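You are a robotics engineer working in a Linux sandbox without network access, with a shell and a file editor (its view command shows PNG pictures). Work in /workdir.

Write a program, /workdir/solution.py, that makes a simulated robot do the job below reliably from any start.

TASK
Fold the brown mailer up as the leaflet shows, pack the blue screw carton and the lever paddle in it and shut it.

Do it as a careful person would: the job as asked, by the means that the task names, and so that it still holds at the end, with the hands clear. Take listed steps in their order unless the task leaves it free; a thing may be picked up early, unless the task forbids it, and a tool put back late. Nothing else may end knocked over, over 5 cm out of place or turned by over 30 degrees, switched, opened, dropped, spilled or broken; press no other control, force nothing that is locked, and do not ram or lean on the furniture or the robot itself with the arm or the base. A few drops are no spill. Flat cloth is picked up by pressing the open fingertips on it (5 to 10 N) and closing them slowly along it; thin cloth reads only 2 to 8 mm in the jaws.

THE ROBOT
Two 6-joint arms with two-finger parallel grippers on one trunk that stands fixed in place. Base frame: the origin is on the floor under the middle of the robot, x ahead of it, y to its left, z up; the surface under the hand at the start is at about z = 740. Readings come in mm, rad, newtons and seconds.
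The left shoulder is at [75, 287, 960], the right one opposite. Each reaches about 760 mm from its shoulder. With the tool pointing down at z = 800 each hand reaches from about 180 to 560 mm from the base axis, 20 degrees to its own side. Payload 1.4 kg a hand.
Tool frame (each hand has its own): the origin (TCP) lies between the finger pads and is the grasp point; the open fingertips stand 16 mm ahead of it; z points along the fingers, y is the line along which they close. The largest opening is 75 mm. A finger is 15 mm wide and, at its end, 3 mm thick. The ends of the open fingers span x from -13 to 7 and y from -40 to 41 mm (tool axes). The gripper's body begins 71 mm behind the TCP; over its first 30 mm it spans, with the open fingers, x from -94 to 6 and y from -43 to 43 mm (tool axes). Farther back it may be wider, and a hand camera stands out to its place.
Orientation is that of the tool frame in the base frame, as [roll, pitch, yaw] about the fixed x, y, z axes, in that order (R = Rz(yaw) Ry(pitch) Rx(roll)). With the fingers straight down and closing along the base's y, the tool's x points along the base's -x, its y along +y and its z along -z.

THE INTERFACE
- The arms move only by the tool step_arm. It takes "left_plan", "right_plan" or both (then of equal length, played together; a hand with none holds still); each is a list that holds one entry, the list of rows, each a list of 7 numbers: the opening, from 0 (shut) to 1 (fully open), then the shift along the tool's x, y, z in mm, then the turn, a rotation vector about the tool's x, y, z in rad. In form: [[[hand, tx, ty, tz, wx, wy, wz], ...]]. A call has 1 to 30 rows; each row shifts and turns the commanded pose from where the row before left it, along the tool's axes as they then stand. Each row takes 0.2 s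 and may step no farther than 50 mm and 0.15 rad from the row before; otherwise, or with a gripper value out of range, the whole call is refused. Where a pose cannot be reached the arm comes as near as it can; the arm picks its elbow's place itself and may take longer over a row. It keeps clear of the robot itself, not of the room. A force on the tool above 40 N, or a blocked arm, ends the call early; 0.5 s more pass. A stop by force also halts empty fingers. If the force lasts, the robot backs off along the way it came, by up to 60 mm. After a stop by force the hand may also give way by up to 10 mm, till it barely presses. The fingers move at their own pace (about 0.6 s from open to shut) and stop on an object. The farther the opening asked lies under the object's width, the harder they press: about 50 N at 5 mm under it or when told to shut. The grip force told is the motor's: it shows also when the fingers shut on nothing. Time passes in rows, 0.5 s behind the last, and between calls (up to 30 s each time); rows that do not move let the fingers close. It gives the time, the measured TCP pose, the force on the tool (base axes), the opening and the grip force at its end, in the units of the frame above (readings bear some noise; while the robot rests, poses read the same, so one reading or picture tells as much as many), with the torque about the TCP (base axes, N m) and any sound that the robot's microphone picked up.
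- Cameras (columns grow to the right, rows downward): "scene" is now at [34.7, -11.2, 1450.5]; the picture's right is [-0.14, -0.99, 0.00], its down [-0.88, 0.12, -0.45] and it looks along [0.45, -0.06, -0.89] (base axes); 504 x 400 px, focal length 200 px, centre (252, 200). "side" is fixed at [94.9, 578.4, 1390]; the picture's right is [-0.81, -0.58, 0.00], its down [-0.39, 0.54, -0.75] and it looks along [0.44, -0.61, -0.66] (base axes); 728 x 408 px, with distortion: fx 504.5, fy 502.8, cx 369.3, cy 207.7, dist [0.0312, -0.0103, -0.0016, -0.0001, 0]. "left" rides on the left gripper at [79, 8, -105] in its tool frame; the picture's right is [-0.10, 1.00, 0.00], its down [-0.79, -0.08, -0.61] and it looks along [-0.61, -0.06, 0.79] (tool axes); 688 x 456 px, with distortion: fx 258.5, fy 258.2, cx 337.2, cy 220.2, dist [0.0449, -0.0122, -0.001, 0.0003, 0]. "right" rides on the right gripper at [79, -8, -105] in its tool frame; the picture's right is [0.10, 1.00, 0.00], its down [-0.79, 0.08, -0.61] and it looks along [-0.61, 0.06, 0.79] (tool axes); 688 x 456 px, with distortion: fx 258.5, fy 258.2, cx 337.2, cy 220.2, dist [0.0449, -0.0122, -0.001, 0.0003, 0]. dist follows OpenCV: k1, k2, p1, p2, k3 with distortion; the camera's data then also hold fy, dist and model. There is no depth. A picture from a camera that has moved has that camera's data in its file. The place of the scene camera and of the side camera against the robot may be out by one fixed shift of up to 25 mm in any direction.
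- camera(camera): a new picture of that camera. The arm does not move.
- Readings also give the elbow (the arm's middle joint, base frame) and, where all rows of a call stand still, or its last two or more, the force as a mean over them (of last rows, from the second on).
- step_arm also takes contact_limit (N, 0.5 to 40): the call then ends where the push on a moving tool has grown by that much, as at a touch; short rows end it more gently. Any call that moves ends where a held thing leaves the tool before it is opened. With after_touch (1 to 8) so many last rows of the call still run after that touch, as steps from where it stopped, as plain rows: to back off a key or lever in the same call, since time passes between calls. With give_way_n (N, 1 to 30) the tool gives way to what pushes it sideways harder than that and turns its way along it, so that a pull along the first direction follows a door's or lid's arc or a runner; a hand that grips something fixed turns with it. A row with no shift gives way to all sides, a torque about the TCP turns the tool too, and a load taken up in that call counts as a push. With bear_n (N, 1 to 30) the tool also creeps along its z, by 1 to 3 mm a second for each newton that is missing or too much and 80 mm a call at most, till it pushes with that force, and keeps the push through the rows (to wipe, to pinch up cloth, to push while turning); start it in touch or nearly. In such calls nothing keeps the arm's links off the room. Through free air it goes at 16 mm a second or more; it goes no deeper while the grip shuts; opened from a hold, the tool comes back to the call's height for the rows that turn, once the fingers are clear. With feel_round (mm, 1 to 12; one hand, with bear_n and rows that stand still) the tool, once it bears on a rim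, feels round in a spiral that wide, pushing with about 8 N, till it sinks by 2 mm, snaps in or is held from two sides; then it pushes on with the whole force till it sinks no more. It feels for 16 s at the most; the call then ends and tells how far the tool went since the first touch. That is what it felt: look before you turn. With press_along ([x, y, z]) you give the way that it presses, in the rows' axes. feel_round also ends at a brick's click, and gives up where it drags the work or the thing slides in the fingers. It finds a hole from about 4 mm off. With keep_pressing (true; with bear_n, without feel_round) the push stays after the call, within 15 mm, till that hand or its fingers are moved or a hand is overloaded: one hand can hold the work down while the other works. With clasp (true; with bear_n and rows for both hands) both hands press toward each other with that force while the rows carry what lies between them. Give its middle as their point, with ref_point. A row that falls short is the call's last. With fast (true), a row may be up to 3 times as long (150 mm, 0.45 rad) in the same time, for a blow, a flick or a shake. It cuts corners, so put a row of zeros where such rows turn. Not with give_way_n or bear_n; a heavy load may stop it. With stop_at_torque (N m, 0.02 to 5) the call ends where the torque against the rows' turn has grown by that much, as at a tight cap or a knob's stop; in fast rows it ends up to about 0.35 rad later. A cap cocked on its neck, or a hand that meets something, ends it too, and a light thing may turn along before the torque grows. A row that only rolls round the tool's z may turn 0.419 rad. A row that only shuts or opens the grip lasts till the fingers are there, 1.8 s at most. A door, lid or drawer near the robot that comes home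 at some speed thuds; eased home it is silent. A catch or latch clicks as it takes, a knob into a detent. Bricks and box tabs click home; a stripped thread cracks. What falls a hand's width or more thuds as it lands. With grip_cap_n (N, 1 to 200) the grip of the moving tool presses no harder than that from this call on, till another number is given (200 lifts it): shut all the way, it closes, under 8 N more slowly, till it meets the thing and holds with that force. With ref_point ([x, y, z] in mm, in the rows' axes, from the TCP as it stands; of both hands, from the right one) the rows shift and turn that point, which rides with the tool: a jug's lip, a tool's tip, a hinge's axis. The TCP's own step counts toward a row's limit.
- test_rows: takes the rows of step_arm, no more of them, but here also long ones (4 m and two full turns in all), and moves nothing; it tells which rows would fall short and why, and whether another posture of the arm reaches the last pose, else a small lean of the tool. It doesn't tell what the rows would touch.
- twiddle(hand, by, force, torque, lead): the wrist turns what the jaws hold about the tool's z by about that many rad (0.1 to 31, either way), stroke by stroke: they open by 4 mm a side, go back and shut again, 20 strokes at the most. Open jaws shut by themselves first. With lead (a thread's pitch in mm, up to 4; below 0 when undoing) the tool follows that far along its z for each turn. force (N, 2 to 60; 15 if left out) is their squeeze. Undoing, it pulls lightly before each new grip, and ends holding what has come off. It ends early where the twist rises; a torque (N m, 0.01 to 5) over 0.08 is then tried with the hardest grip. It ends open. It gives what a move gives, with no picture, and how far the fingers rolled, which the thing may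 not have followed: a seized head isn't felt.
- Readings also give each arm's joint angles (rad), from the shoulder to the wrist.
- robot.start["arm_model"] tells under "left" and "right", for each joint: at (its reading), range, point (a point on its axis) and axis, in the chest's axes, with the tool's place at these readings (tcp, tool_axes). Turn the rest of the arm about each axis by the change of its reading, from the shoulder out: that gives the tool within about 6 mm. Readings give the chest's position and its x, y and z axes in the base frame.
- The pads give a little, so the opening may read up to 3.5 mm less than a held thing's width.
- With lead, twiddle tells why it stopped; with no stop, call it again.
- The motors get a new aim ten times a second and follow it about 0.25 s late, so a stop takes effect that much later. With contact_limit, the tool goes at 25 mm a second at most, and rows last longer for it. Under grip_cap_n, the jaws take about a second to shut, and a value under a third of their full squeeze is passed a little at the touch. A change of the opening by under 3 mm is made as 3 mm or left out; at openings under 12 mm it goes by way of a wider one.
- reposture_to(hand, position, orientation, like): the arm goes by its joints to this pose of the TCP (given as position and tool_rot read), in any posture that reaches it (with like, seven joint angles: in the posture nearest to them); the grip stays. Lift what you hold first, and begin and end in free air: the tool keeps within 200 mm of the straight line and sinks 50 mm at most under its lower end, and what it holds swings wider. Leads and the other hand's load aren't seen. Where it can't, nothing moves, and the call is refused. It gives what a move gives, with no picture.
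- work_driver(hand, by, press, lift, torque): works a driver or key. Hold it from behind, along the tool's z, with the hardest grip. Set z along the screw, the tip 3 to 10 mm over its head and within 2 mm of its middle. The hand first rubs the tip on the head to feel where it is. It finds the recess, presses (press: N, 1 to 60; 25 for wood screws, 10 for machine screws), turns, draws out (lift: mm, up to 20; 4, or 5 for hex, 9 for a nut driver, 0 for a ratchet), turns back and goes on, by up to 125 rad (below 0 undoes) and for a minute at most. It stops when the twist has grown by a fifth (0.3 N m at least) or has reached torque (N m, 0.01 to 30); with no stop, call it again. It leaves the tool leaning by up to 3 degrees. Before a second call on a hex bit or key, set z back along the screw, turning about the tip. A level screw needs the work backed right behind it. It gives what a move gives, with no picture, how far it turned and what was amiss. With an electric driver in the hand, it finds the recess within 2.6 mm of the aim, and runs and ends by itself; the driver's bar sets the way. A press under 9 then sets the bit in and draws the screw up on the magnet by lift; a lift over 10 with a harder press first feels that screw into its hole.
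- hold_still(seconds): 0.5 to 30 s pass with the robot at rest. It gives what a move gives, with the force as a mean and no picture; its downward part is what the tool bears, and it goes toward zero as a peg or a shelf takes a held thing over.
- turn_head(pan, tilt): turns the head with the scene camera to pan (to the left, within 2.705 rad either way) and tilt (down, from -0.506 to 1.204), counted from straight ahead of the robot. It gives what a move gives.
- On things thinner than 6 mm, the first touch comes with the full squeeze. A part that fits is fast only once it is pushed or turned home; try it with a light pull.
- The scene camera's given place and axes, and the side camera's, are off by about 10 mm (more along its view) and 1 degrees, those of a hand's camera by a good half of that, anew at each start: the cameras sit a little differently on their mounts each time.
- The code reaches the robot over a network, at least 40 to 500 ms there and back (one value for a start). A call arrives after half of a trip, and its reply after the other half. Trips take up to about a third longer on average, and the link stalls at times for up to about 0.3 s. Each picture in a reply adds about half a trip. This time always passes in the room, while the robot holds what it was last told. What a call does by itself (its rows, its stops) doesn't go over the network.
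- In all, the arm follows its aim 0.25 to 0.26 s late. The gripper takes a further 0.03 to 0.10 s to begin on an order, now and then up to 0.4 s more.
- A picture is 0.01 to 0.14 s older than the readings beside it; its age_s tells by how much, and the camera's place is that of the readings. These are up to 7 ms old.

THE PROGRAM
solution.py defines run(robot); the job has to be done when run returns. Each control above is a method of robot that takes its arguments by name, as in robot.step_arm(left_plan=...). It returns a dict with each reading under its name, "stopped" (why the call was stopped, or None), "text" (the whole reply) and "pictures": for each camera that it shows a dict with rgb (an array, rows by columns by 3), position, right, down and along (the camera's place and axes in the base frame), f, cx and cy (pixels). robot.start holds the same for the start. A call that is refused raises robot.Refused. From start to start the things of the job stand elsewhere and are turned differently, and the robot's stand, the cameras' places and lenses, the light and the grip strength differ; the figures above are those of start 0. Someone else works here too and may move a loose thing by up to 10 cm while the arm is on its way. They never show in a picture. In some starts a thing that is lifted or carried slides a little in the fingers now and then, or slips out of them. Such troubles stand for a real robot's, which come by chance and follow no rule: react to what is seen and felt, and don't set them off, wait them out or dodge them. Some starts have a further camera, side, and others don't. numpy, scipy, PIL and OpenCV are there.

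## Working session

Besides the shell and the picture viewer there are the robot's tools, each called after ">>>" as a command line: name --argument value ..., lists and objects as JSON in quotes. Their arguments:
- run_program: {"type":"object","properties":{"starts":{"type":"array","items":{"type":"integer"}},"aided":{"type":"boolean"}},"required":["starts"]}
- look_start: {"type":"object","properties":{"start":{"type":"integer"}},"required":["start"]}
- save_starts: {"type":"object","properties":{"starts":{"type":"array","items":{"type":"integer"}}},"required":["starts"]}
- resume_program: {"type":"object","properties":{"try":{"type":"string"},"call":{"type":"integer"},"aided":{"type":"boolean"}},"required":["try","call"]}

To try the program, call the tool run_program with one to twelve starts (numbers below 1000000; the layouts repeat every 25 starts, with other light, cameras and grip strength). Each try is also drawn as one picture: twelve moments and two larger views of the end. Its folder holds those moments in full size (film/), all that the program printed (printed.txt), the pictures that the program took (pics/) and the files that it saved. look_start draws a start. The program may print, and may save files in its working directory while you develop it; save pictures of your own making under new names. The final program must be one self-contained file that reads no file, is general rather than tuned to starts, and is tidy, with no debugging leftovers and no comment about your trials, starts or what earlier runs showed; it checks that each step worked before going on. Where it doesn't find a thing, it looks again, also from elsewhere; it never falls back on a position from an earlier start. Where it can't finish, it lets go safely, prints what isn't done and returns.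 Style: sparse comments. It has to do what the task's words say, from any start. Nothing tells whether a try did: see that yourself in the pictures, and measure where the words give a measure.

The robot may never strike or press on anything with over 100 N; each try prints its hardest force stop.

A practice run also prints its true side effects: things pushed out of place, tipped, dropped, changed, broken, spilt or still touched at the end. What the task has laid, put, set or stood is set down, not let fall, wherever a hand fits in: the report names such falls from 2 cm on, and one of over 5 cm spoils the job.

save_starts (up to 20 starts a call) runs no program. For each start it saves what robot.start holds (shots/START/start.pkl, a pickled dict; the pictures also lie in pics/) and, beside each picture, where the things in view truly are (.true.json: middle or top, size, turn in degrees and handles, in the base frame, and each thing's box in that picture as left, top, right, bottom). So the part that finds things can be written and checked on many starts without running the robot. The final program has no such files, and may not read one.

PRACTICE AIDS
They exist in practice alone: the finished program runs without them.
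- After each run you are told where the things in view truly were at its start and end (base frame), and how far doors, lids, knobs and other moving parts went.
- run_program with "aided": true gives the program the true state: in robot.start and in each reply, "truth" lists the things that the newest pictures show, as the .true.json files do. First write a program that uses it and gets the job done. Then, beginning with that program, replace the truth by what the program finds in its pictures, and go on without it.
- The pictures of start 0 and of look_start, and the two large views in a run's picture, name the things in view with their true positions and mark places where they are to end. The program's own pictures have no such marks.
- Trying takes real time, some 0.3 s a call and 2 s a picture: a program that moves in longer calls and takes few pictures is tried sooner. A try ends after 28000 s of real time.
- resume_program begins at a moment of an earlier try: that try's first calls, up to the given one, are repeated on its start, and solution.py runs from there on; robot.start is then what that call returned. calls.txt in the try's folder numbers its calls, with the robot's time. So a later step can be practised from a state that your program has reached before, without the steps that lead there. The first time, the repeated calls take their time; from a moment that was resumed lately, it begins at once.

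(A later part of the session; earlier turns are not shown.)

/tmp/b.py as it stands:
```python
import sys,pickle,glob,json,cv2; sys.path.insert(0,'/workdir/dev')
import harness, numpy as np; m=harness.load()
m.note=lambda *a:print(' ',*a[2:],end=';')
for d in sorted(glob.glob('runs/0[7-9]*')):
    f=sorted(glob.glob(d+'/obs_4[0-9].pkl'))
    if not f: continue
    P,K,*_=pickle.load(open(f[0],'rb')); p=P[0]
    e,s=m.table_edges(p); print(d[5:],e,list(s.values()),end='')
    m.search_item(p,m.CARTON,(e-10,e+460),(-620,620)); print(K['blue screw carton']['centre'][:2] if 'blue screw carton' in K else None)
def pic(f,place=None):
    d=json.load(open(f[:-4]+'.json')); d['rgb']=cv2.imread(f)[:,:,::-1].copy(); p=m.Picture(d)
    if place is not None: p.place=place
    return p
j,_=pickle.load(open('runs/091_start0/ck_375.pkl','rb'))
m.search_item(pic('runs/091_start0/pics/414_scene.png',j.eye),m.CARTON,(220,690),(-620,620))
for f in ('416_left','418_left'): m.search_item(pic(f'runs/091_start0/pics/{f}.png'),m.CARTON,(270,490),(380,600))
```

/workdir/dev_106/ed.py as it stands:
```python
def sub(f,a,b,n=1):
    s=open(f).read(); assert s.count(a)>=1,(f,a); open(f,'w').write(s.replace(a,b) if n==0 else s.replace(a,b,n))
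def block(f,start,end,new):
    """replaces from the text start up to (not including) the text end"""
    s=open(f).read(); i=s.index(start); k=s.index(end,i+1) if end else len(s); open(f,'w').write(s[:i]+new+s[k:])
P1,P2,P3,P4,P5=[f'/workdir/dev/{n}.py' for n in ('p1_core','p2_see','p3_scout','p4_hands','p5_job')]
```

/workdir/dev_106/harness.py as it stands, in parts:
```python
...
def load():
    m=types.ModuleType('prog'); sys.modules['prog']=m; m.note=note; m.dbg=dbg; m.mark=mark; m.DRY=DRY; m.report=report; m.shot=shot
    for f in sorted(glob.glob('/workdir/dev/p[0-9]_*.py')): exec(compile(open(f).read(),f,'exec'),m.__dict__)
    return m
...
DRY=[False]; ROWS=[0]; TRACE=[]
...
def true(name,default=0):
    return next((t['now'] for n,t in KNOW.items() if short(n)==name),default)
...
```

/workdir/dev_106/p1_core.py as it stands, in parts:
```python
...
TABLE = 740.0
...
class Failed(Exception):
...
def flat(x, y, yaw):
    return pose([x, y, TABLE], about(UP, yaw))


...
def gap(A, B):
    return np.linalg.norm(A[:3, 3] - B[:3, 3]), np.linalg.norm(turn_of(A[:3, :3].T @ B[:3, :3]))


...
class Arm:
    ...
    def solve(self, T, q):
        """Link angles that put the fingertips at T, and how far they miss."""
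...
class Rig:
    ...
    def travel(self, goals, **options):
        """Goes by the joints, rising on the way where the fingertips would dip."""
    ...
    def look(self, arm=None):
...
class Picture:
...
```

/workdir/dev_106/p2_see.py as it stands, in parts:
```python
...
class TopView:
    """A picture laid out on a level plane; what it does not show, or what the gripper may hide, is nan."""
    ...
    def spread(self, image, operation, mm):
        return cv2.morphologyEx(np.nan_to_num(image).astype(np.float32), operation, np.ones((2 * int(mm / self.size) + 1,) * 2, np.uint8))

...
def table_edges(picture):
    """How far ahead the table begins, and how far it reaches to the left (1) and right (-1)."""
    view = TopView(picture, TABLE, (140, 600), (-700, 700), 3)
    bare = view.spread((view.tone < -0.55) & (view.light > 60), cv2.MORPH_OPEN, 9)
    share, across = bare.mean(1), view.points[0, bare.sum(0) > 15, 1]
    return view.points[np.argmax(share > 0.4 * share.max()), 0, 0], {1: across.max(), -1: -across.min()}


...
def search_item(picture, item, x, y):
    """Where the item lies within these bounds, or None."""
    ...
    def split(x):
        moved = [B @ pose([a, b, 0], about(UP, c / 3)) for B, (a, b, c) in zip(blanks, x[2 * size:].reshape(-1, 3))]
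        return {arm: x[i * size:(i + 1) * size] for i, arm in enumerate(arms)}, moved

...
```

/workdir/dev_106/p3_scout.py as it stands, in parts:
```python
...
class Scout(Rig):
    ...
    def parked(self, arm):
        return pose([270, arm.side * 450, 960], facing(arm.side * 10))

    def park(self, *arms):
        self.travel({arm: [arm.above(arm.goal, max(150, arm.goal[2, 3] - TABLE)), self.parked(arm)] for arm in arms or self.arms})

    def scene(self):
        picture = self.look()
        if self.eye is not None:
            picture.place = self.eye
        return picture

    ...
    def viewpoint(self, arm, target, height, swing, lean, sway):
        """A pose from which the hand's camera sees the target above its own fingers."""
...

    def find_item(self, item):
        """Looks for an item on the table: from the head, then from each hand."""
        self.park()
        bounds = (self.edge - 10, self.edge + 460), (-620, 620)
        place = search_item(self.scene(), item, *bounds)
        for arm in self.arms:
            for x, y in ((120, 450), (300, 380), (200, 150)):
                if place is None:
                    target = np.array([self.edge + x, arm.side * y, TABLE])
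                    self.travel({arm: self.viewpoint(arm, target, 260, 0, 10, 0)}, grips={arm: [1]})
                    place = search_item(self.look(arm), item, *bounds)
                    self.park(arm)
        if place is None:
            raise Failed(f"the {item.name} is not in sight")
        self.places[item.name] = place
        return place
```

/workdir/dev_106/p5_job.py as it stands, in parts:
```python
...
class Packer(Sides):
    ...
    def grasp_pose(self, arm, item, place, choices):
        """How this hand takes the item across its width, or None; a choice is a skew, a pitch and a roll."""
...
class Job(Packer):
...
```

```bash
cd /workdir; cat dev/p4_hands.py; cat build.py; cat dev/run_part.py; cat full.py
```

```text
# ---------------------------------------------------------------- what the hands do with card

def down(force):
    return np.array([0, 0, -float(force), 0, 0, 0])


class Fork:
    """Poses of a hand whose jaws open across a crease: u runs along the flat flap, z out of the card."""

    def __init__(self, arm, frame, way=None, pitch=0):
        self.arm, self.frame, self.pitch = arm, frame, pitch
        self.floor = CARD / 2 + 5.5 * abs(np.sin(np.radians(pitch)))
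        self.way = way or (1 if wrap(yaw_of(frame) - arm.bearing(frame[:3, 3])) < 0 else -1)
        self.force = arm.strength(self(0, 0, 0, 70), 25)

    def __call__(self, u, z, lean=0, width=0, pitch=None, along=0):
        """The inner fingertip at (u, z); lean points the fingers outward."""
        a = np.radians(lean)
        spot = [u + width / 2 * np.cos(a), self.way * along, z + width / 2 * np.sin(a)]
        return self.frame @ pose(spot, facing(90 * self.way, self.pitch if pitch is None else pitch, -self.way * lean))

    def weight(self, T, downward, inward, offset):
        """A push, in shares of the full one, that acts that far toward the inner finger."""
        force = -self.force * (downward * UP + inward * self.frame[:3, 0])
        return np.r_[force, np.cross(T[:3, 1] * self.way * offset, force)]


class Hands(Scout):
    slips = 0  # strokes in a row that have lost a flat flap

    def rise(self, arm, height=70):
        self.follow({arm: [arm.near(raised(arm.tip(), z)) for z in (0, 4, 15, 40, height)]})

    def pinch(self, arm, force, what, least=0.8, most=9):
        """Shuts the jaws, and tells by their opening that the thing is between them."""
        self.jaws({arm: 0}, grip_cap_n=force)
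        dbg('pinched ' + what, arm, None)
        if DRY[0]: arm.opening = least + 2
        if not least < arm.opening < most:
            raise Failed(f"the jaws missed the {what}")

    def hold(self, arm, T, force=30):
        """Pins the card to the table with the shut fingers."""
        self.travel({arm: raised(T, 70)}, grips={arm: [0]}, grip_cap_n=200)
        self.move({arm: raised(T, 7)}, step=18, free=False)
        self.follow({arm: [raised(T, h) for h in (4, 1, 0, 0)]}, push={arm: [down(f) for f in (0, 3, 7, 10)]})
        self.bear(arm, arm.strength(T, force))

    def release(self, arm, height=60):
        arm.press = 0
        self.follow({arm: [arm.near(raised(arm.tip(), z)) for z in (0, 6, 16, 35, height)]}, push={arm: [down(f) for f in (8, 0, 0, 0, 0)]})

    def unhand(self, arm, opening):
        """Stops pressing and opens the jaws."""
        arm.press = 0
        T = arm.tip()
        self.follow({arm: [T] * 4 + [raised(T, 1)] * 2}, grips={arm: [arm.grip] * 3 + [opening]})

    def let_go(self, arm, opening=0.35, height=70):
        self.unhand(arm, opening)
        self.rise(arm, height)

    def lift(self, arm, fork, length, tops):
        """Squeezes a flat flap from crease to edge and tips it up, stroke by stroke; tells whether the last one held it."""
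        u, before = max(-8, length - 70), self.box
        self.travel({arm: raised(fork(u, fork.floor, -2.3, 75), 70)}, grips={arm: [1]}, grip_cap_n=200)
        if self.observe() > 25:
            raise Failed("the mailer has been moved")
        fork.frame = self.box @ inv(before) @ fork.frame
        note('lift', fork.pitch, fork.force)
        fork = self.plant(arm, fork, u)
        for top in tops:
            self.squeeze(arm, fork, length - u - 2)
            if DRY[0]: arm.opening = 64
            before, after = arm.opening, self.stroke(arm, fork, top)
            self.slips = (self.slips + 1) * (after < before - 11 and before > 63)
            if after < 47:  # the flap stands steep between the jaws
                break
        self.rise(arm, 95)
        return after > before - 11

    def plant(self, arm, fork, u):
        """Stands the open fingers astride a flap with the weight on the inner one, just behind the crease."""
        T = fork(u, fork.floor, -2.3, 75)
        self.move({arm: raised(T, 6)}, step=15, free=False, exact=1.5)
        self.follow({arm: [raised(T, h) for h in (3, 0, 0)]}, push={arm: [fork.weight(T, f, 0, 0) for f in (0.05, 0.25, 0.55)]})
        for _ in range(2):
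            self.follow({arm: [arm.tip()]}, push={arm: fork.weight(T, 1, 0.1, 22)})
        return Fork(arm, arm.tip() @ inv(T) @ fork.frame @ pose([u, 0, 0]), fork.way, fork.pitch)

    def squeeze(self, arm, fork, width):
        """Shuts the jaws on the flap's edge; where the outer finger passes over it, tilts the hand further."""
        for lean in np.array([-2.5, -4.5, -6.5]) - 1.7 * (self.slips % 3):
            T = fork(0, fork.floor, lean, width)
            self.follow({arm: [T]}, push={arm: fork.weight(T, 1, 0.14, 0.3 * width)}, grips={arm: [0]}, grip_cap_n=0.44 * fork.force, rest=3)
            note('squeeze', lean, arm.opening)
            if arm.opening > 40 or DRY[0]:
                return
            self.spread(arm, fork, 0, lean - 2)
        raise Failed("the jaws slip over the flap's edge")

    def spread(self, arm, fork, lean, end):
        """Opens the jaws and rolls the hand from lean to end, all on the inner fingertip."""
        widths = np.r_[np.linspace(arm.opening, 75, 2 + int((75 - arm.opening) / 20))[1:], 75]
        path = [fork(0, fork.floor, lean, w) for w in widths] + [fork(0, fork.floor, a, 75) for a in np.linspace(lean, end, 2 + int(lean / 7))[1:]]
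        self.follow({arm: path}, push={arm: [fork.weight(T, 0.85, 0, 30) for T in path]}, grips={arm: widths / 75}, grip_cap_n=200)

    def stroke(self, arm, fork, top):
        """Tips a squeezed flap up by rolling the hand over the inner finger, lets go and rolls back; gives its last width."""
        width = arm.opening
        path = [fork(0, fork.floor, a, width) for a in [0, 4, 9, *np.linspace(15, top, 2 + int((top - 15) / 7))]]
        self.follow({arm: path}, push={arm: [fork.weight(T, 1, 0.16, width / 2) for T in path]}, grips={arm: [(width - 14) / 75]})
        dbg('stroke', arm, fork.frame)
        width = arm.opening
        self.spread(arm, fork, top, -2.3)
        return width

    def sweep(self, arm, crease, stations, orient, stiffness, step=14, rest=1):
        """Pushes a flap round its crease; a station is (place along the crease, angle, radius).

        orient is the hand's orientation, or one for each station.
        """
        turns = [pose(R=R) for R in np.broadcast_to(orient, (len(stations), 3, 3))]
        path, pushes = [], []
        for a, b, A, B in zip(stations, stations[1:], turns, turns[1:]):
            length = max(abs(b[0] - a[0]), np.radians(abs(b[1] - a[1])) * b[2], abs(b[2] - a[2]))
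            count = 1 + int(max(length / step, gap(A, B)[1] / 0.12))
            rub = 0.3 * np.clip((b[2] - a[2]) / 10, -1, 1)
            for t in np.arange(1, count + 1) / count:
                along, angle, radius = np.add(a, t * np.subtract(b, a))
                c, s = np.cos(np.radians(angle)), np.sin(np.radians(angle))
                path.append(pose(apply(crease, [radius * c, along, radius * s]), between(A, B, t)[:3, :3]))
                force = stiffness * np.clip(10 + angle, 0, 29 + 0.4 * angle) / radius * (b[1] > a[1])
                pushes.append(crease[:3, :3] @ [-s + rub * c, 0, c + rub * s] * force)
        self.follow({arm: path}, push={arm: pushes}, rest=rest)

    def polar(self, arm, crease):
        x, _, z = apply(inv(crease), arm.tip()[:3, 3])
        return np.degrees(np.arctan2(z, x)) % 360, np.hypot(x, z)

    def flatten(self, arm, crease, goal=163):
        """Bears down on a wall that leans over the floor, so that it springs back no further than upright."""
        for share in (0.7, 1, 1, 1, 1):
            angle = np.radians(self.polar(arm, crease)[0])
            way = crease[:3, :3] @ [-np.sin(angle), 0, np.cos(angle)]
            self.follow({arm: [arm.tip()]}, push={arm: share * arm.strength(arm.tip(), 26) * way}, rest=2)
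            dbg(f'flatten {np.round(self.polar(arm, crease))}', arm, crease)
            if self.polar(arm, crease)[0] > goal:
                break

    def trace(self, forks, stations, step=12, **options):
        """Takes the inner fingertips through stations: a fork's six numbers, then the push along u and z."""
        rows = []
        for a, b in zip(stations, stations[1:]):
            change = np.subtract(b, a)
            count = 1 + int(max(np.abs(change[:6]) / [step, step, 7, 16, 7, step]))
            rows += [a + change * k / count for k in range(1, count + 1)]
        self.follow({fork.arm: [fork(*row[:6]) for row in rows] for fork in forks},
                    push={fork.arm: [fork.frame[:3, :3] @ [row[6], 0, row[7]] for row in rows] for fork in forks},
                    grips={fork.arm: [row[3] / 75 for row in rows] for fork in forks}, **options)
"""build.py [out] : joins the parts into one file without the development lines"""
import re,sys,glob
src=''.join(open(f).read() for f in sorted(glob.glob('/workdir/dev/p[0-9]_*.py'))+['/workdir/dev/run_part.py'])
out=[]
for l in src.split('\n'):
    if re.match(r'\s*(note|dbg|mark|report|shot)\(|\s*if DRY\[0\]:',l): continue
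    out.append(l.replace(' or DRY[0]',''))
s='\n'.join(out).replace('except Failed as error:\n                self.let_all_go','except Failed:\n                self.let_all_go')
s=re.sub(r'\n{4,}','\n\n\n',s)
assert not re.search(r'\b(DRY|dbg|note|shot|report|mark)\b',s)
compile(s,'s','exec'); open(sys.argv[1] if sys.argv[1:] else '/workdir/solution.py','w').write(s); print(len(s.split('\n')),'lines')


def run(robot):
    job = Job(robot)
    steps = job.steps()
    try:
        while steps:
            job.ensure(*steps[0])
            steps.pop(0)
    except Exception as error:
        with suppress(Exception):
            job.let_all_go()
        print(f"Stopped: {error}. Not done:", "; ".join(dict.fromkeys(step[0] for step in steps)))
    else:
        print("The mailer is folded, packed and shut.")
import sys; sys.path.insert(0,'/workdir/dev')
from harness import *
m=load(); globals().update({k:v for k,v in m.__dict__.items() if k[0]!='_'})
@guard
def run(robot):
    j=begin(robot,m); go(j)
```

```bash
cd /workdir; ls shots | tr '\n' ' '; echo; ls shots/10 shots/10/pics; python - <<'E'
import json,glob
d=json.load(open(glob.glob('shots/10/pics/*scene.true.json')[0]))
print(json.dumps(d)[:2500])
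E
cat dev/harness.py
```

```text
0 1 10 11 12 13 14 15 16 17 18 19 2 20 21 22 23 24 3 4 5 6 7 8 9 
shots/10:
pics
start.pkl

shots/10/pics:
000_left.json
000_left.png
000_left.true.json
000_right.json
000_right.png
000_right.true.json
000_scene.json
000_scene.png
000_scene.true.json
000_side.json
000_side.png
000_side.true.json
{"time_s": 0.0, "things": [{"name": "brown mailer", "centre": [544.0, -71.0, 741.0], "size": [186.0, 113.0, 3.0], "yaw": 136.0, "tilt": 0, "foot_top_z": [740.0, 743.0], "box": [225, 154, 274, 196]}, {"name": "blue screw carton", "centre": [516.0, 201.0, 750.0], "size": [75.0, 46.0, 21.0], "yaw": 173.0, "tilt": 0, "foot_top_z": [740.0, 761.0], "box": [175, 175, 190, 193]}, {"name": "brown mailer inside", "top": [541.0, -74.0, 743.0], "size": [142.0, 86.0], "yaw": 136.0}, {"name": "lever paddle", "centre": [454.0, -538.0, 748.0], "size": [85.0, 37.0, 17.0], "yaw": -157.0, "tilt": 0, "foot_top_z": [740.0, 757.0], "box": [357, 172, 377, 190]}, {"name": "brown mailer tuck flap", "centre": [363.0, -258.0, 741.0], "handles": [[348.0, -273.0, 741.0]], "moves": "turns", "axis": [-0.72, 0.7, 0.0], "pivot": [383.0, -237.0, 741.0], "now": -0.0, "shut_open": [90.0, 0.0], "box": [286, 190, 318, 225]}, {"name": "brown mailer left lid wing", "centre": [497.0, -272.0, 741.0], "handles": [[507.0, -296.0, 741.0]], "moves": "turns", "axis": [-0.7, -0.72, 0.0], "pivot": [481.0, -254.0, 741.0], "now": 0.0, "shut_open": [90.0, 0.0], "box": [286, 172, 309, 188]}]}
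"""dev only: builds the program from its parts, adds checkpoints, logging and debug pictures"""
import os, sys, pickle, types, glob, time, traceback
import numpy as np
np.set_printoptions(precision=1,suppress=True,linewidth=220)
def load():
    m=types.ModuleType('prog'); sys.modules['prog']=m; m.note=note; m.dbg=dbg; m.mark=mark; m.DRY=DRY; m.report=report; m.shot=shot
    for f in sorted(glob.glob('/workdir/dev/p[0-9]_*.py')): exec(compile(open(f).read(),f,'exec'),m.__dict__)
    return m
LOG=[None]
def note(*a):
    s=' '.join(str(round(float(x),1)) if isinstance(x,(float,np.floating)) else str(x) for x in a)
    if LOG[0] is None: print(s)
    else: LOG[0].write(s+'\n'); LOG[0].flush()
class Wrap:
    def __init__(s,robot,n=0): s.r=robot; s.n=n; s.start=robot.start; s.Refused=robot.Refused; s.truth=robot.start.get('truth'); s.last=__import__('collections').defaultdict(int,robot.start); s.T={}
    def __getattr__(s,k):
        f=getattr(s.r,k)
        def g(**kw):
            prev=s.last; t=time.time(); r=f(**kw); s.n+=1; a=s.T.setdefault(k,[0,0,0]); a[0]+=1; a[1]+=time.time()-t; a[2]+=r.get('time_s',s.last.get('time_s',0))-s.last.get('time_s',0); TIMES.update(s.T)
            if r.get('truth'): s.truth=r['truth']; KNOW.update({t['name']:t for t in r['truth']})
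            if 'time_s' in r: s.last=r
            for key in r:
                if key not in KNOWN and key!='stops so far' and not key.startswith('stopped') and not key.startswith(('left_','right_')) and 'joints allow' not in key: note('  [',s.n,key,':',r[key],']')
            if r.get('stopped'): note('  [',s.n,'STOPPED',r['stopped'][:70],'forces before',prev['left_contact_force'],prev['right_contact_force'],'after',r['left_contact_force'],r['right_contact_force'],']')
            return r
        return g
KNOWN={'stopped','text','time_s','chest position','chest axes','head pan, tilt','truth','pictures','taken'}
def short(n): return n.replace('brown mailer ','').replace('right ','R').replace('left ','L').replace(' wall','').replace('front ear','fe').replace('back ear','be').replace('lid wing','wing')
def state(job,tag='',cams=('scene',)):
    """takes pictures (so the truth is fresh) and logs the true angles"""
    if DRY[0]: return {}
    T={t['name']:t for t in job.robot.truth or []} if not cams else {}
    for c in cams:
        p=job.look({'left':job.left,'right':job.right}.get(c)); SHOTS.append((f'{job.robot.n} {tag}',p.rgb,c))
        for t in job.robot.truth or []: T[t['name']]=t
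        KNOW.update({t['name']:t for t in job.robot.truth or []})
        pickle.dump(([p],dict(KNOW),job.box,dict(job.angles),None,getattr(job,'gauge',None),set(job.slack)),open(f'obs_{job.robot.n}.pkl','wb'))
    m=T.get('brown mailer',{})
    D=sys.modules['prog'].inv(job.box)@true_box(job) if m else np.eye(4)
    return f"#{job.robot.n} {tag} | box {D[0,3]:.0f} {D[1,3]:.0f} {sys.modules['prog'].yaw_of(D):.0f}"+(f" tilt {m.get('tilt')}" if m.get('tilt') else '')+' | '+line()
SHOTS=[]; KNOW={}; TIMES={}
def sheet():
    import cv2
    if not SHOTS: return
    ims=[]
    for tag,rgb,c in SHOTS:
        rgb=np.asarray(rgb)
        if c=='scene': rgb=rgb[90:290,110:394]
        elif c!='side': rgb=rgb[60:340,130:544]
        im=cv2.resize(rgb,(560,380),interpolation=cv2.INTER_CUBIC); im=(255*(im/255.)**0.8).astype(np.uint8)
        cv2.putText(im,tag,(5,20),0,0.6,(255,255,0),2); ims.append(im)
    for k in range(0,len(ims),12):
        P=ims[k:k+12]; P+=[P[0]*0]*(-len(P)%3)
        cv2.imwrite(f'sheet{k//12}.jpg',np.vstack([np.hstack(P[i:i+3]) for i in range(0,len(P),3)])[:,:,::-1],[1,88])
def mark(job,name):
    if DRY[0]: return
    w=job.robot; job.robot=None
    for v in job.views: v[0].cache=v[0].small=None
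    V=job.views; job.views=V if name in('cal',) else []
    pickle.dump((job,w.n),open(f'ck_{w.n}.pkl','wb')); job.robot=w; job.views=V
    note('==',name,'call',w.n,'t',w.last.get('time_s'))
def begin(robot,m,ck=None):
    LOG[0]=open('log.txt','w')
    if ck is None: job=m.Job(Wrap(robot))
    else: job,n=pickle.load(open(glob.glob(f'/workdir/runs/{ck[0]:03d}_*{ck[2] if ck[2:] else str()}/ck_{ck[1]}.pkl')[0],'rb')); job.robot=Wrap(robot,n)
    JOB[0]=job; return job
JOB=[None]
def guard(f):
    def run(robot):
        t=time.time()
        try: f(robot)
        except Exception: note(traceback.format_exc()[-900:])
        finally: sheet(); JOB[0] and mark(JOB[0],'end'); note('real s',time.time()-t,{k:np.round(v) for k,v in TIMES.items()})
    return run
DRY=[False]; ROWS=[0]; TRACE=[]

def dbg(tag,arm=None,frame=None,cams=()):
    """logs true angles and the arm's tip (and tilt) in a frame"""
    j=JOB[0]; m=sys.modules['prog']
    if DRY[0]: return
    T=state(j,tag,cams)
    if arm is not None:
        F=m.inv(j.box if frame is None else frame); P=F@arm.tip(); G=F@arm.goal; r=lambda v:' '.join(f'{x:.0f}' for x in v)
        T+=f" | tip {r(P[:3,3])} off {r(P[:3,3]-G[:3,3])} F {r(F[:3,:3]@(np.linalg.solve(arm.jacobian(arm.q,m.TIP)[1].T,arm.lag()*m.STIFFNESS*1000))[:3])} o{arm.opening:.0f} g{j.robot.last[arm.name+'_grip_force']:.0f}"
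    note(T)
def true(name,default=0):
    return next((t['now'] for n,t in KNOW.items() if short(n)==name),default)
KEY={'front':'front wall','back':'back wall','lid':'lid','tuck':'tuck flap'}
for s_,w_ in ((1,'right'),(-1,'left')):
    KEY.update({('front ear',s_):w_+' front ear',('back ear',s_):w_+' back ear',('wing',s_):w_+' lid wing',('outer',s_):w_+' outer wall',('rim',s_):w_+' wall top',('inner',s_):w_+' inner wall'})
def true_box(job):
    m=sys.modules['prog']; b=KNOW['brown mailer']; return getattr(job,'gauge',np.eye(4))@m.flat(*b['centre'][:2],b['yaw'])
def gauge(job):
    m=sys.modules['prog']
    if 'brown mailer' in KNOW:
        job.gauge=np.eye(4); job.gauge=job.box@m.inv(true_box(job)); note('gauge',job.box[:2,3]-KNOW['brown mailer']['centre'][:2],m.yaw_of(job.gauge),'edge',job.edge)
def report(job,pictures,fit,loose):
    m=sys.modules['prog']; n=job.robot.n
    for p in pictures: p.cache=p.small=None
    pickle.dump((pictures,dict(KNOW),job.box,dict(job.angles),loose,getattr(job,'gauge',None),set(job.slack)),open(f'obs_{n}.pkl','wb'))
    SHOTS.append((f'{n} obs',pictures[0].rgb,'scene'))
    if 'brown mailer' not in KNOW: return note(f'#{n} obs',fit.box[:2,3],m.yaw_of(fit.box),'share',int(fit.share*100),{k:round(fit.angles[k]) for k in loose or ()})
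    D=m.inv(true_box(job))@fit.box; M=m.inv(job.box)@fit.box
    note(f'#{n} obs err',D[:2,3],m.yaw_of(D),'moved',M[:2,3],m.yaw_of(M),'share',int(fit.share*100),' '.join(f"{short(KEY[k])}:{fit.angles[k]:.0f}/{true(short(KEY[k])):.0f}" for k in loose or ()),'|',line())
def line():
    return ' '.join(f"{short(n)}={t['now']:.0f}" for n,t in sorted(KNOW.items()) if 'now' in t and abs(t['now'])>1.5 and abs(t['now']-LASTLINE.get(n,0))>1.5 and not LASTLINE.update({n:t['now']}))
LASTLINE={}
def shot(job,arm):
    if DRY[0]: return
    p=job.look(arm); SHOTS.append((f'{job.robot.n} shot',p.rgb,arm.name)); pickle.dump(([p],dict(KNOW),job.box,dict(job.angles),None,getattr(job,'gauge',None),set(job.slack)),open(f'obs_{job.robot.n}.pkl','wb'))
WANT={2:{'front':24},4:{'tuck flap':10},5:{'back':66},6:{'front':70},8:{'Lbe':60,'Lfe':60},9:{'Rbe':60,'Rfe':60},10:{'Rwall top':74},11:{'Lwall top':74},14:{'Lwing':95,'Rwing':95}}
SHOW={2:['front'],3:['front'],4:['tuck flap'],5:['back','lid'],6:['front','back'],7:['front','back'],8:['Lbe','Lfe','back','front'],9:['Rbe','Rfe','back','front'],10:['Rwall top','Rinner','Router'],11:['Lwall top','Linner','Louter','Rwall top'],14:['Lwing','Rwing','tuck flap','lid'],15:['lid','tuck flap','Lwing','Rwing']}
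def go(j,first=-1,last=99,strict=True):
    """runs the job's steps first..last; stops where the truth shows a failure"""
    if first<0: j.ensure(*j.steps()[0]); j.ensure(*j.steps()[1]); gauge(j); mark(j,'cal')
    for k,step in enumerate(j.steps()[2:],-4):
        k=k if k>1 else (k+4)/5
        if first<=k<=last:
            note('STEP',k); j.ensure(*step)
            note('END',f"{k}@{j.robot.last['time_s']:.0f}",*[f'{true(n):.0f}' for n in SHOW.get(k,())])
            for n,v in WANT.get(k,{}).items():
                if strict and KNOW and true(n)<v: return note('ABORT',n,true(n))
```

```bash
cd /workdir; cat > /tmp/t1.py <<'E'
import sys,json,glob,pickle; sys.path.insert(0,'dev')
from harness import *
m=load()
ims=[]
for k in range(25):
    s=pickle.load(open(f'shots/{k}/start.pkl','rb')); p=m.Picture(s['pictures']['scene'])
    v=m.TopView(p,740,(100,1200),(-1100,1100),4)
    bare=v.spread((v.tone<-0.55)&(v.light>60),m.cv2.MORPH_OPEN,9)
    ys=v.points[0,bare.sum(0)>12,1]; xs=v.points[bare.sum(1)>40,0,0]
    T={}
    for f in glob.glob(f'shots/{k}/pics/*.true.json'):
        T.update({t['name']:t for t in json.load(open(f))['things']})
    print(k,'x',xs.min(),xs.max(),'y',ys.min(),ys.max(),'carton',T.get('blue screw carton',{}).get('centre'),'paddle',T.get('lever paddle',{}).get('centre'),[n for n in T if 'mailer' not in n and n not in('blue screw carton','lever paddle')])
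E
python /tmp/t1.py
```

```text
0 x 244 836 y -672 524 carton [405.0, 286.0, 750.0] paddle [397.0, -335.0, 748.0] []
1 x 264 988 y -584 624 carton [521.0, 347.0, 750.0] paddle [348.0, -388.0, 748.0] []
2 x 240 976 y -704 540 carton [472.0, 226.0, 750.0] paddle [532.0, -405.0, 748.0] []
3 x 284 1000 y -604 600 carton [570.0, 259.0, 750.0] paddle [362.0, -327.0, 748.0] []
4 x 264 1008 y -672 556 carton [421.0, 287.0, 750.0] paddle [425.0, -332.0, 748.0] []
5 x 232 948 y -576 640 carton [319.0, 394.0, 750.0] paddle [400.0, -252.0, 748.0] []
6 x 280 988 y -576 632 carton [615.0, 385.0, 750.0] paddle [486.0, -238.0, 748.0] []
7 x 240 932 y -732 456 carton [339.0, 257.0, 750.0] paddle [400.0, -535.0, 748.0] []
8 x 228 728 y -608 612 carton [332.0, 430.0, 750.0] paddle [528.0, -310.0, 748.0] []
9 x 192 800 y -576 648 carton [424.0, 200.0, 750.0] paddle [269.0, -423.0, 748.0] []
10 x 324 1048 y -712 500 carton [516.0, 201.0, 750.0] paddle [454.0, -538.0, 748.0] []
11 x 272 952 y -528 640 carton [494.0, 451.0, 750.0] paddle [436.0, -191.0, 748.0] []
12 x 284 996 y -520 656 carton [395.0, 345.0, 750.0] paddle [666.0, -160.0, 748.0] []
13 x 228 924 y -568 624 carton [396.0, 209.0, 750.0] paddle [280.0, -260.0, 748.0] []
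14 x 240 728 y -592 612 carton [329.0, 334.0, 750.0] paddle [480.0, -321.0, 748.0] []
15 x 216 924 y -652 552 carton [311.0, 351.0, 750.0] paddle [519.0, -405.0, 748.0] []
16 x 252 972 y -600 616 carton [438.0, 294.0, 750.0] paddle [338.0, -378.0, 748.0] []
17 x 200 908 y -564 640 carton [348.0, 232.0, 750.0] paddle [270.0, -320.0, 748.0] []
18 x 304 1008 y -596 596 carton [563.0, 434.0, 750.0] paddle [475.0, -302.0, 748.0] []
19 x 216 940 y -632 572 carton [257.0, 211.0, 750.0] paddle [513.0, -335.0, 748.0] []
20 x 188 760 y -628 572 carton [306.0, 284.0, 750.0] paddle [279.0, -282.0, 748.0] []
21 x 336 1084 y -772 456 carton [452.0, 204.0, 750.0] paddle [512.0, -486.0, 748.0] []
22 x 308 1008 y -728 456 carton [454.0, 175.0, 750.0] paddle [456.0, -500.0, 748.0] []
23 x 312 1040 y -524 680 carton [424.0, 425.0, 750.0] paddle [398.0, -224.0, 748.0] []
24 x 256 984 y -672 536 carton [433.0, 177.0, 750.0] paddle [390.0, -438.0, 748.0] []
```

```bash
cd /workdir; cat dry.py | head -80; cat b.py
```

```text
"""offline reach / clearance check of the whole job on the saved layouts"""
import sys,pickle,traceback; sys.path.insert(0,'/workdir/dev')
import numpy as np, harness, coll, glob, json
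m=harness.load(); harness.DRY[0]=True
def truth(k):
    T={}
    for f in glob.glob(f'/workdir/shots/{k}/pics/*.true.json'):
        d=json.load(open(f)); d=d if isinstance(d,list) else d.get('things',d)
        for t in d: T[t['name']]=t
    return T
EDGES={}
class Dry:
    Refused=Exception
    def __getattr__(s,k): return lambda **kw:{}
GOAL={}; ROWS=[0]; SEEN=set()
def send(self,aims,grips=None,**o):
    worst=[]; hits=[(99,)]
    for i in range(max(map(len,aims.values()))):
        for arm,q in aims.items():
            arm.aim=q[min(i,len(q)-1)]
            if grips and arm in grips: arm.grip=grips[arm][min(i,len(grips[arm])-1)]; arm.opening=75*arm.grip
        L,R=self.arms; worst.append(coll.clear(L,L.aim,L.grip,R,R.aim,R.grip))
        if FREE[0] and self.box is not None and self.slack:
            for arm in aims: hits.append(coll.to_box(m,arm,arm.aim,arm.grip,self.box,self.angles,rmin=0))
    w=np.min(worst,0); ROWS[0]+=len(worst)+4
    where=' '.join(f'{f.name}:{f.lineno}' for f in traceback.extract_stack() if ('p3' in f.filename or 'p4' in f.filename or 'p5' in f.filename) and f.name!='ensure')
    if w.min()<LIMIT and where not in SEEN: SEEN.add(where); print('  !! clearance arms/platform',w,where)
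    h=min(hits,key=lambda h:h[0])
    if h[0]<BOXLIM and where+'b' not in SEEN: SEEN.add(where+'b'); print('  !! mailer',h,where)
    for arm,q in aims.items(): arm.q=arm.solve(GOAL.get(arm,arm.goal),q[-1])[0]-arm.cal[6:12]/1000
LIMIT=0; FREE=[False]; BOXLIM=6
f0=m.Rig.follow
def follow(self,paths,*a,**k): GOAL.update({x:p[-1] for x,p in paths.items()}); FREE[0]=k.get('free') and '-b' in sys.argv; f0(self,paths,*a,**k); FREE[0]=False
m.Rig.follow=follow; m.Rig.send=send; m.Rig.take=lambda s,r:r; m.Rig.look=lambda s,a=None:None
def observe(self,loose=None,hands=()):
    for k in loose or ():
        if k[0]=='inner': self.angles[k]=16
        if k=='lid' and self.angles[k]==88: self.angles[k]=91
    if self.angles.get('front')==38: self.angles['front']=LIFTED[0]
    return 0
m.Scout.observe=observe; m.Scout.scene=lambda s:None
PLACE={}
m.Scout.find_item=lambda s,item:(s.park(),s.places.update(PLACE),PLACE[item.name])[2]
m.search_item=lambda p,item,x,y:PLACE[item.name]
pick0,put0=m.Packer.pick,m.Packer.put
def pick(s,item,*a):
    s.item=item; r=pick0(s,item,*a); s.g=r[1]; return r
def put(s,arm,T,over):
    item=s.item; put0(s,arm,T,over); P=T@m.inv(s.g); print('   put',item.name,PLACE[item.name][:2,3],'->',P[:2,3]) if VERB else 0; PLACE[item.name]=m.flat(*P[:2,3],m.yaw_of(P))
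m.Packer.pick,m.Packer.put=pick,put
LIFTED=[60]; lift0=m.Hands.lift
def lift(s,arm,fork,length,tops):
    if length==64.9: LIFTED[0]=32; print('   front lift',arm.name,fork.way,fork.pitch,round(fork.force),tops)
    return lift0(s,arm,fork,length,tops)
m.Hands.lift=lift
FILL=[0]
def filled(s): return 1000*sum(m.gap(P,s.box)[0]<70 for P in PLACE.values())
m.Packer.filled=filled
l0=m.Sides.press_rim
def press_rim(s,arm,fork,*a,**k):
    s.clicks+=len(k)
m.Sides.press_rim=press_rim
def recover(s): raise SystemError
m.Job.recover=recover
VERB=True
if not VERB or '-q' in sys.argv: m.note=lambda *a:a[0]=='shove' and harness.note('  ',*a); VERB=False
for k in [int(a) for a in sys.argv[1:] if a.isdigit()] or range(25):
    S=pickle.load(open(f'/workdir/shots/{k}/start.pkl','rb')); T=truth(k); r=Dry(); r.start=S; j=m.Job(r); ROWS[0]=0; SEEN.clear(); GOAL.clear()
    for arm in j.arms: arm.q=np.array(S[arm.name+'_joint angles'])[m.JOINTS]; arm.aim=arm.q.copy(); arm.goal=arm.tip()
    b=T['brown mailer']; j.box=m.flat(*b['centre'][:2],b['yaw'])
    p=m.Picture(S['pictures']['scene']); p.place=m.flat(*b['centre'][:2],b['yaw'])@m.inv(m.fit_mailer([p],j.box,{}, {},20,[0],(40,25,15,8,4)).box)@p.place; j.edge,j.sides=m.table_edges(p)
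    for item,n in ((m.CARTON,'blue screw carton'),(m.PADDLE,'lever paddle')): PLACE[item.name]=m.flat(*T[n]['centre'][:2],T[n]['yaw'])
    print('layout',k,'edge',j.edge,b['centre'][:2],m.wrap(b['yaw']+90))
    what='survey'; m.STATIONS=[] if '-s' in sys.argv else m.STATIONS
    try:
        j.park()
        for arm in j.arms:
            for dx,dy,*st in m.STATIONS: j.travel({arm:j.viewpoint(arm,m.apply(j.box,[0,50,0])+[dx,arm.side*dy,0],*st)})
            j.park(arm)
        for what,step,*a in j.steps()[2:10 if '-s' in sys.argv else 99]:
"""b.py [N] : brief logs of the last N runs;  b.py RUN_START STEP[-STEP] [width]: that step's log"""
import sys,glob,os,re,shutil
a=sys.argv[1:]
if a and '_' in a[0]:
    r,s=a[0].split('_'); L=open(f'/workdir/runs/{int(r):03d}_start{s}/log.txt').read().split('\n'); lo,hi=(a[1].split('-')*2)[:2]; k=-1
    for l in L:
        if l.startswith('STEP'): k=float(l.split()[1])
        if float(lo)<=k<=float(hi) and not re.match('STEP|search|lift |real',l): print(l.replace('STOPPED stopped in','STOP').replace('wall top','rim').replace('the held thing left the tool','HELD')[:int(a[2]) if a[2:] else 135])
else:
  for d in sorted(glob.glob('/workdir/runs/*'),key=os.path.getmtime)[-int(a[0] if a else 2):]:
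    out=[]; tries=0; f=0
    L=open(d+'/log.txt').read().split('\n')
    for i,l in enumerate(L):
        if l.startswith('STEP'): tries=f=0
        if l.startswith('==') and not l.startswith('== end'): tries+=1
        if 'STOPPED' in l and 'left the tool' not in l: f+=1
        if l.startswith('END'): (tries>1 or f or ' ' in l[4:] or l[4:6] in ('12','13')) and out.append('['+l[4:]+(f' x{tries}' if tries>1 else '')+(f' F{f}' if f else '')+']')
        if l.startswith(('FAILED','ABORT')): out.append('\n  '+l[:150]+'\n')
        if re.match(r'[\w.]*(Error|Failed|Refused|Overload)\b',l): out.append('\n  '+'\n  '.join(x.strip()[:150] for x in L[i-3:i+1])+'\n')
    print(d.split('/')[-1],' '.join(out))
  os.system('date')
```

```bash
cd /workdir; sed -n 80,100p dry.py; cat > /tmp/t2.py <<'E'
import sys,json,glob,pickle; sys.path.insert(0,'dev')
from harness import *
m=load(); DRY[0]=True
class R: pass
S=pickle.load(open('shots/0/start.pkl','rb')); r=R(); r.start=S; j=m.Job(r)
arm=j.right; P=j.parked(arm); arm.q=arm.solve(P,arm.q)[0]; arm.aim=arm.q.copy()
print('    ',' '.join(f'{y:4d}' for y in range(-60,-721,-60)))
for x in range(200,781,40):
    row=[]
    for y in range(-60,-721,-60):
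        a=b=0
        for yaw in range(0,180,20):
            pl=m.flat(x,y,yaw)
            p=j.grasp_pose(arm,m.PADDLE,pl,m.PLAIN) is not None
            a+=p; b+=p or j.grasp_pose(arm,m.PADDLE,pl,m.SLANTED) is not None
        row.append(f' {a}/{b}')
    print(f'{x:4d}',' '.join(row),flush=True)
E
time python /tmp/t2.py
```

```text
        for what,step,*a in j.steps()[2:10 if '-s' in sys.argv else 99]:
            for n in range(4):
                if step(*a): break
            else: print('  !! never done',what)
    except Exception as e:
        print('  !! Failed',what,repr(e),' '.join(f'{f.name}:{f.lineno}' for f in traceback.extract_tb(e.__traceback__)[1:]))
    if VERB: print('  robot s',ROWS[0]*.2)
      -60 -120 -180 -240 -300 -360 -420 -480 -540 -600 -660 -720
 200  3/3  3/3  2/2  1/1  1/1  2/2  3/3  3/4  4/4  4/5  4/5  5/5
 240  5/8  4/8  4/7  3/6  2/6  3/5  4/5  4/6  5/6  5/7  5/8  5/7
 280  7/9  5/9  5/9  4/9  3/9  3/9  3/9  4/9  4/9  5/9  5/9  6/8
 320  8/9  8/9  8/9  8/9  8/9  8/9  8/9  8/9  8/9  8/9  8/9  8/9
 360  9/9  9/9  9/9  9/9  9/9  9/9  9/9  9/9  9/9  9/9  9/9  9/9
 400  9/9  9/9  9/9  9/9  9/9  9/9  9/9  9/9  9/9  9/9  9/9  9/9
 440  9/9  9/9  9/9  9/9  9/9  9/9  9/9  9/9  9/9  9/9  9/9  8/9
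 480  9/9  9/9  9/9  9/9  9/9  9/9  9/9  9/9  9/9  9/9  9/9  6/9
 520  9/9  9/9  9/9  9/9  9/9  9/9  9/9  9/9  9/9  9/9  7/9  0/9
 560  9/9  9/9  9/9  9/9  9/9  9/9  9/9  9/9  9/9  7/9  1/9  0/5
 600  6/9  8/9  9/9  9/9  9/9  9/9  9/9  8/9  6/9  1/9  0/6  0/0
 640  0/9  1/9  4/9  7/9  7/9  7/9  5/9  3/9  0/9  0/4  0/0  0/0
 680  0/1  0/5  0/8  0/9  0/9  0/9  0/8  0/6  0/1  0/0  0/0  0/0
 720  0/0  0/0  0/0  0/2  0/3  0/3  0/0  0/0  0/0  0/0  0/0  0/0
 760  0/0  0/0  0/0  0/0  0/0  0/0  0/0  0/0  0/0  0/0  0/0  0/0
real	2m52.438s
user	2m52.536s
sys	0m0.036s
```

```bash
cd /workdir; cat > /tmp/t3.py <<'E'
import sys,json,glob,pickle; sys.path.insert(0,'dev')
from harness import *
from PIL import Image
m=load(); cv2=m.cv2
def pic(f):
    d=json.load(open(f[:-4]+'.json')); d['rgb']=np.array(Image.open(f).convert('RGB')); return m.Picture(d)
def new(picture):
    view = m.TopView(picture, m.TABLE, (140, 720), (-900, 900), 3)
    bare = view.spread((view.tone < -0.55) & (view.light > 60), cv2.MORPH_OPEN, 9)
    share, across = bare.mean(1), view.points[0, bare.sum(0) > 15, 1]
    return view.points[np.argmax(share > 0.4 * share.max()), 0, 0], {1: across.max(), -1: -across.min()}
seen=set()
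for d in sorted(glob.glob('runs/*'))[::-1]:
    k=int(d.split('start')[-1].split('_')[0]) if 'start' in d else None
    fs=sorted(glob.glob(d+'/pics/*_scene.png'))
    if k is None or k in seen or len(fs)<5 or not glob.glob(d+'/pics/0[0-3]*_left.png')[3:]: continue
    seen.add(k); p=pic(fs[3])
    a=m.table_edges(p); b=new(p)
    print(k%25,k,a[0],a[1][1],a[1][-1],'|',b[0],b[1][1],b[1][-1],b[1][1]+b[1][-1])
E
python /tmp/t3.py | sort -n; head -c 600 runs/106_start60/pics/428_scene.json
```

```text
0 0 245.0 524.0 676.0 | 245.0 525.0 675.0 1200.0
0 50 245.0 488.0 700.0 | 245.0 486.0 723.0 1209.0
1 1 266.0 623.0 586.0 | 266.0 621.0 588.0 1209.0
1 51 263.0 650.0 577.0 | 263.0 654.0 579.0 1233.0
2 2 245.0 545.0 682.0 | 245.0 546.0 693.0 1239.0
2 52 251.0 512.0 697.0 | 251.0 513.0 699.0 1212.0
3 28 323.0 563.0 601.0 | 323.0 564.0 603.0 1167.0
3 3 287.0 596.0 604.0 | 287.0 597.0 603.0 1200.0
3 53 290.0 569.0 616.0 | 290.0 570.0 618.0 1188.0
4 4 266.0 554.0 667.0 | 266.0 555.0 669.0 1224.0
4 54 260.0 593.0 601.0 | 260.0 594.0 603.0 1197.0
5 30 215.0 599.0 610.0 | 215.0 597.0 612.0 1209.0
5 5 233.0 635.0 580.0 | 233.0 636.0 579.0 1215.0
6 56 269.0 653.0 568.0 | 272.0 651.0 570.0 1221.0
6 6 284.0 632.0 577.0 | 284.0 633.0 576.0 1209.0
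7 7 239.0 452.0 700.0 | 239.0 453.0 741.0 1194.0
8 58 266.0 575.0 604.0 | 266.0 576.0 606.0 1182.0
8 8 227.0 608.0 607.0 | 227.0 609.0 609.0 1218.0
9 9 191.0 653.0 574.0 | 191.0 654.0 573.0 1227.0
10 10 329.0 494.0 700.0 | 329.0 495.0 708.0 1203.0
10 35 311.0 497.0 700.0 | 311.0 501.0 738.0 1239.0
10 60 293.0 473.0 700.0 | 293.0 471.0 753.0 1224.0
11 11 275.0 638.0 529.0 | 275.0 639.0 531.0 1170.0
12 12 284.0 671.0 523.0 | 284.0 675.0 522.0 1197.0
12 62 284.0 680.0 511.0 | 284.0 681.0 510.0 1191.0
13 13 227.0 620.0 565.0 | 227.0 624.0 564.0 1188.0
14 14 242.0 614.0 595.0 | 242.0 615.0 594.0 1209.0
15 15 215.0 551.0 652.0 | 215.0 552.0 651.0 1203.0
16 16 248.0 611.0 592.0 | 248.0 615.0 591.0 1206.0
17 17 203.0 641.0 565.0 | 203.0 642.0 564.0 1206.0
18 18 302.0 596.0 595.0 | 302.0 597.0 597.0 1194.0
19 19 221.0 572.0 634.0 | 224.0 573.0 633.0 1206.0
19 44 194.0 545.0 649.0 | 194.0 546.0 651.0 1197.0
20 20 188.0 575.0 628.0 | 188.0 573.0 630.0 1203.0
21 46 359.0 470.0 700.0 | 359.0 471.0 699.0 1170.0
22 47 302.0 458.0 700.0 | 302.0 459.0 768.0 1227.0
22 72 287.0 506.0 700.0 | 287.0 507.0 726.0 1233.0
23 48 326.0 668.0 532.0 | 326.0 669.0 531.0 1200.0
24 49 227.0 521.0 670.0 | 227.0 522.0 669.0 1191.0
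{"position": [35.2, -0.1, 1450.3], "right": [-0.0017, -1.0, 0.0], "down": [-0.8915, 0.0016, -0.4531], "along": [0.4531, -0.0008, -0.8915], "f": 236.9, "cx": 252.0, "cy": 200.0, "age_s": 0.102}
```

```bash
cd /workdir/dev; python - <<'E'
from ed import *
sub(P2,"view = TopView(picture, TABLE, (140, 600), (-700, 700), 3)","view = TopView(picture, TABLE, (140, 720), (-900, 900), 3)")
block(P3,"    def find_item(self, item):",None,'''    def find_item(self, item):
        """Looks for an item on the table: from the head, unless that has misled it there before, then from each hand."""
        self.park()
        bounds = (self.edge - 10, self.edge + 500), (-self.sides[-1], self.sides[1])
        place = search_item(self.scene(), item, *bounds)
        if place is not None and any(gap(place, phantom)[0] < 25 for phantom in self.phantoms):
            place = None
        for arm in sorted(self.arms, key=lambda arm: -arm.side * self.places.get(item.name, self.box)[1, 3]):
            for x, y in ((150, 500), (320, 380), (200, 150)):
                if place is None:
                    target = np.array([self.edge + x, arm.side * y, TABLE])
                    self.travel({arm: self.viewpoint(arm, target, 260, 0, 10, 0)}, grips={arm: [1]})
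                    place = search_item(self.look(arm), item, *bounds)
                    self.park(arm)
        if place is None:
            raise Failed(f"the {item.name} is not in sight")
        self.places[item.name] = place
        return place
''') if False else None
print(open('ed.py').read())
E
```

```text
def sub(f,a,b,n=1):
    s=open(f).read(); assert s.count(a)>=1,(f,a); open(f,'w').write(s.replace(a,b) if n==0 else s.replace(a,b,n))
def block(f,start,end,new):
    """replaces from the text start up to (not including) the text end"""
    s=open(f).read(); i=s.index(start); k=s.index(end,i+1) if end else len(s); open(f,'w').write(s[:i]+new+s[k:])
P1,P2,P3,P4,P5=[f'/workdir/dev/{n}.py' for n in ('p1_core','p2_see','p3_scout','p4_hands','p5_job')]
```

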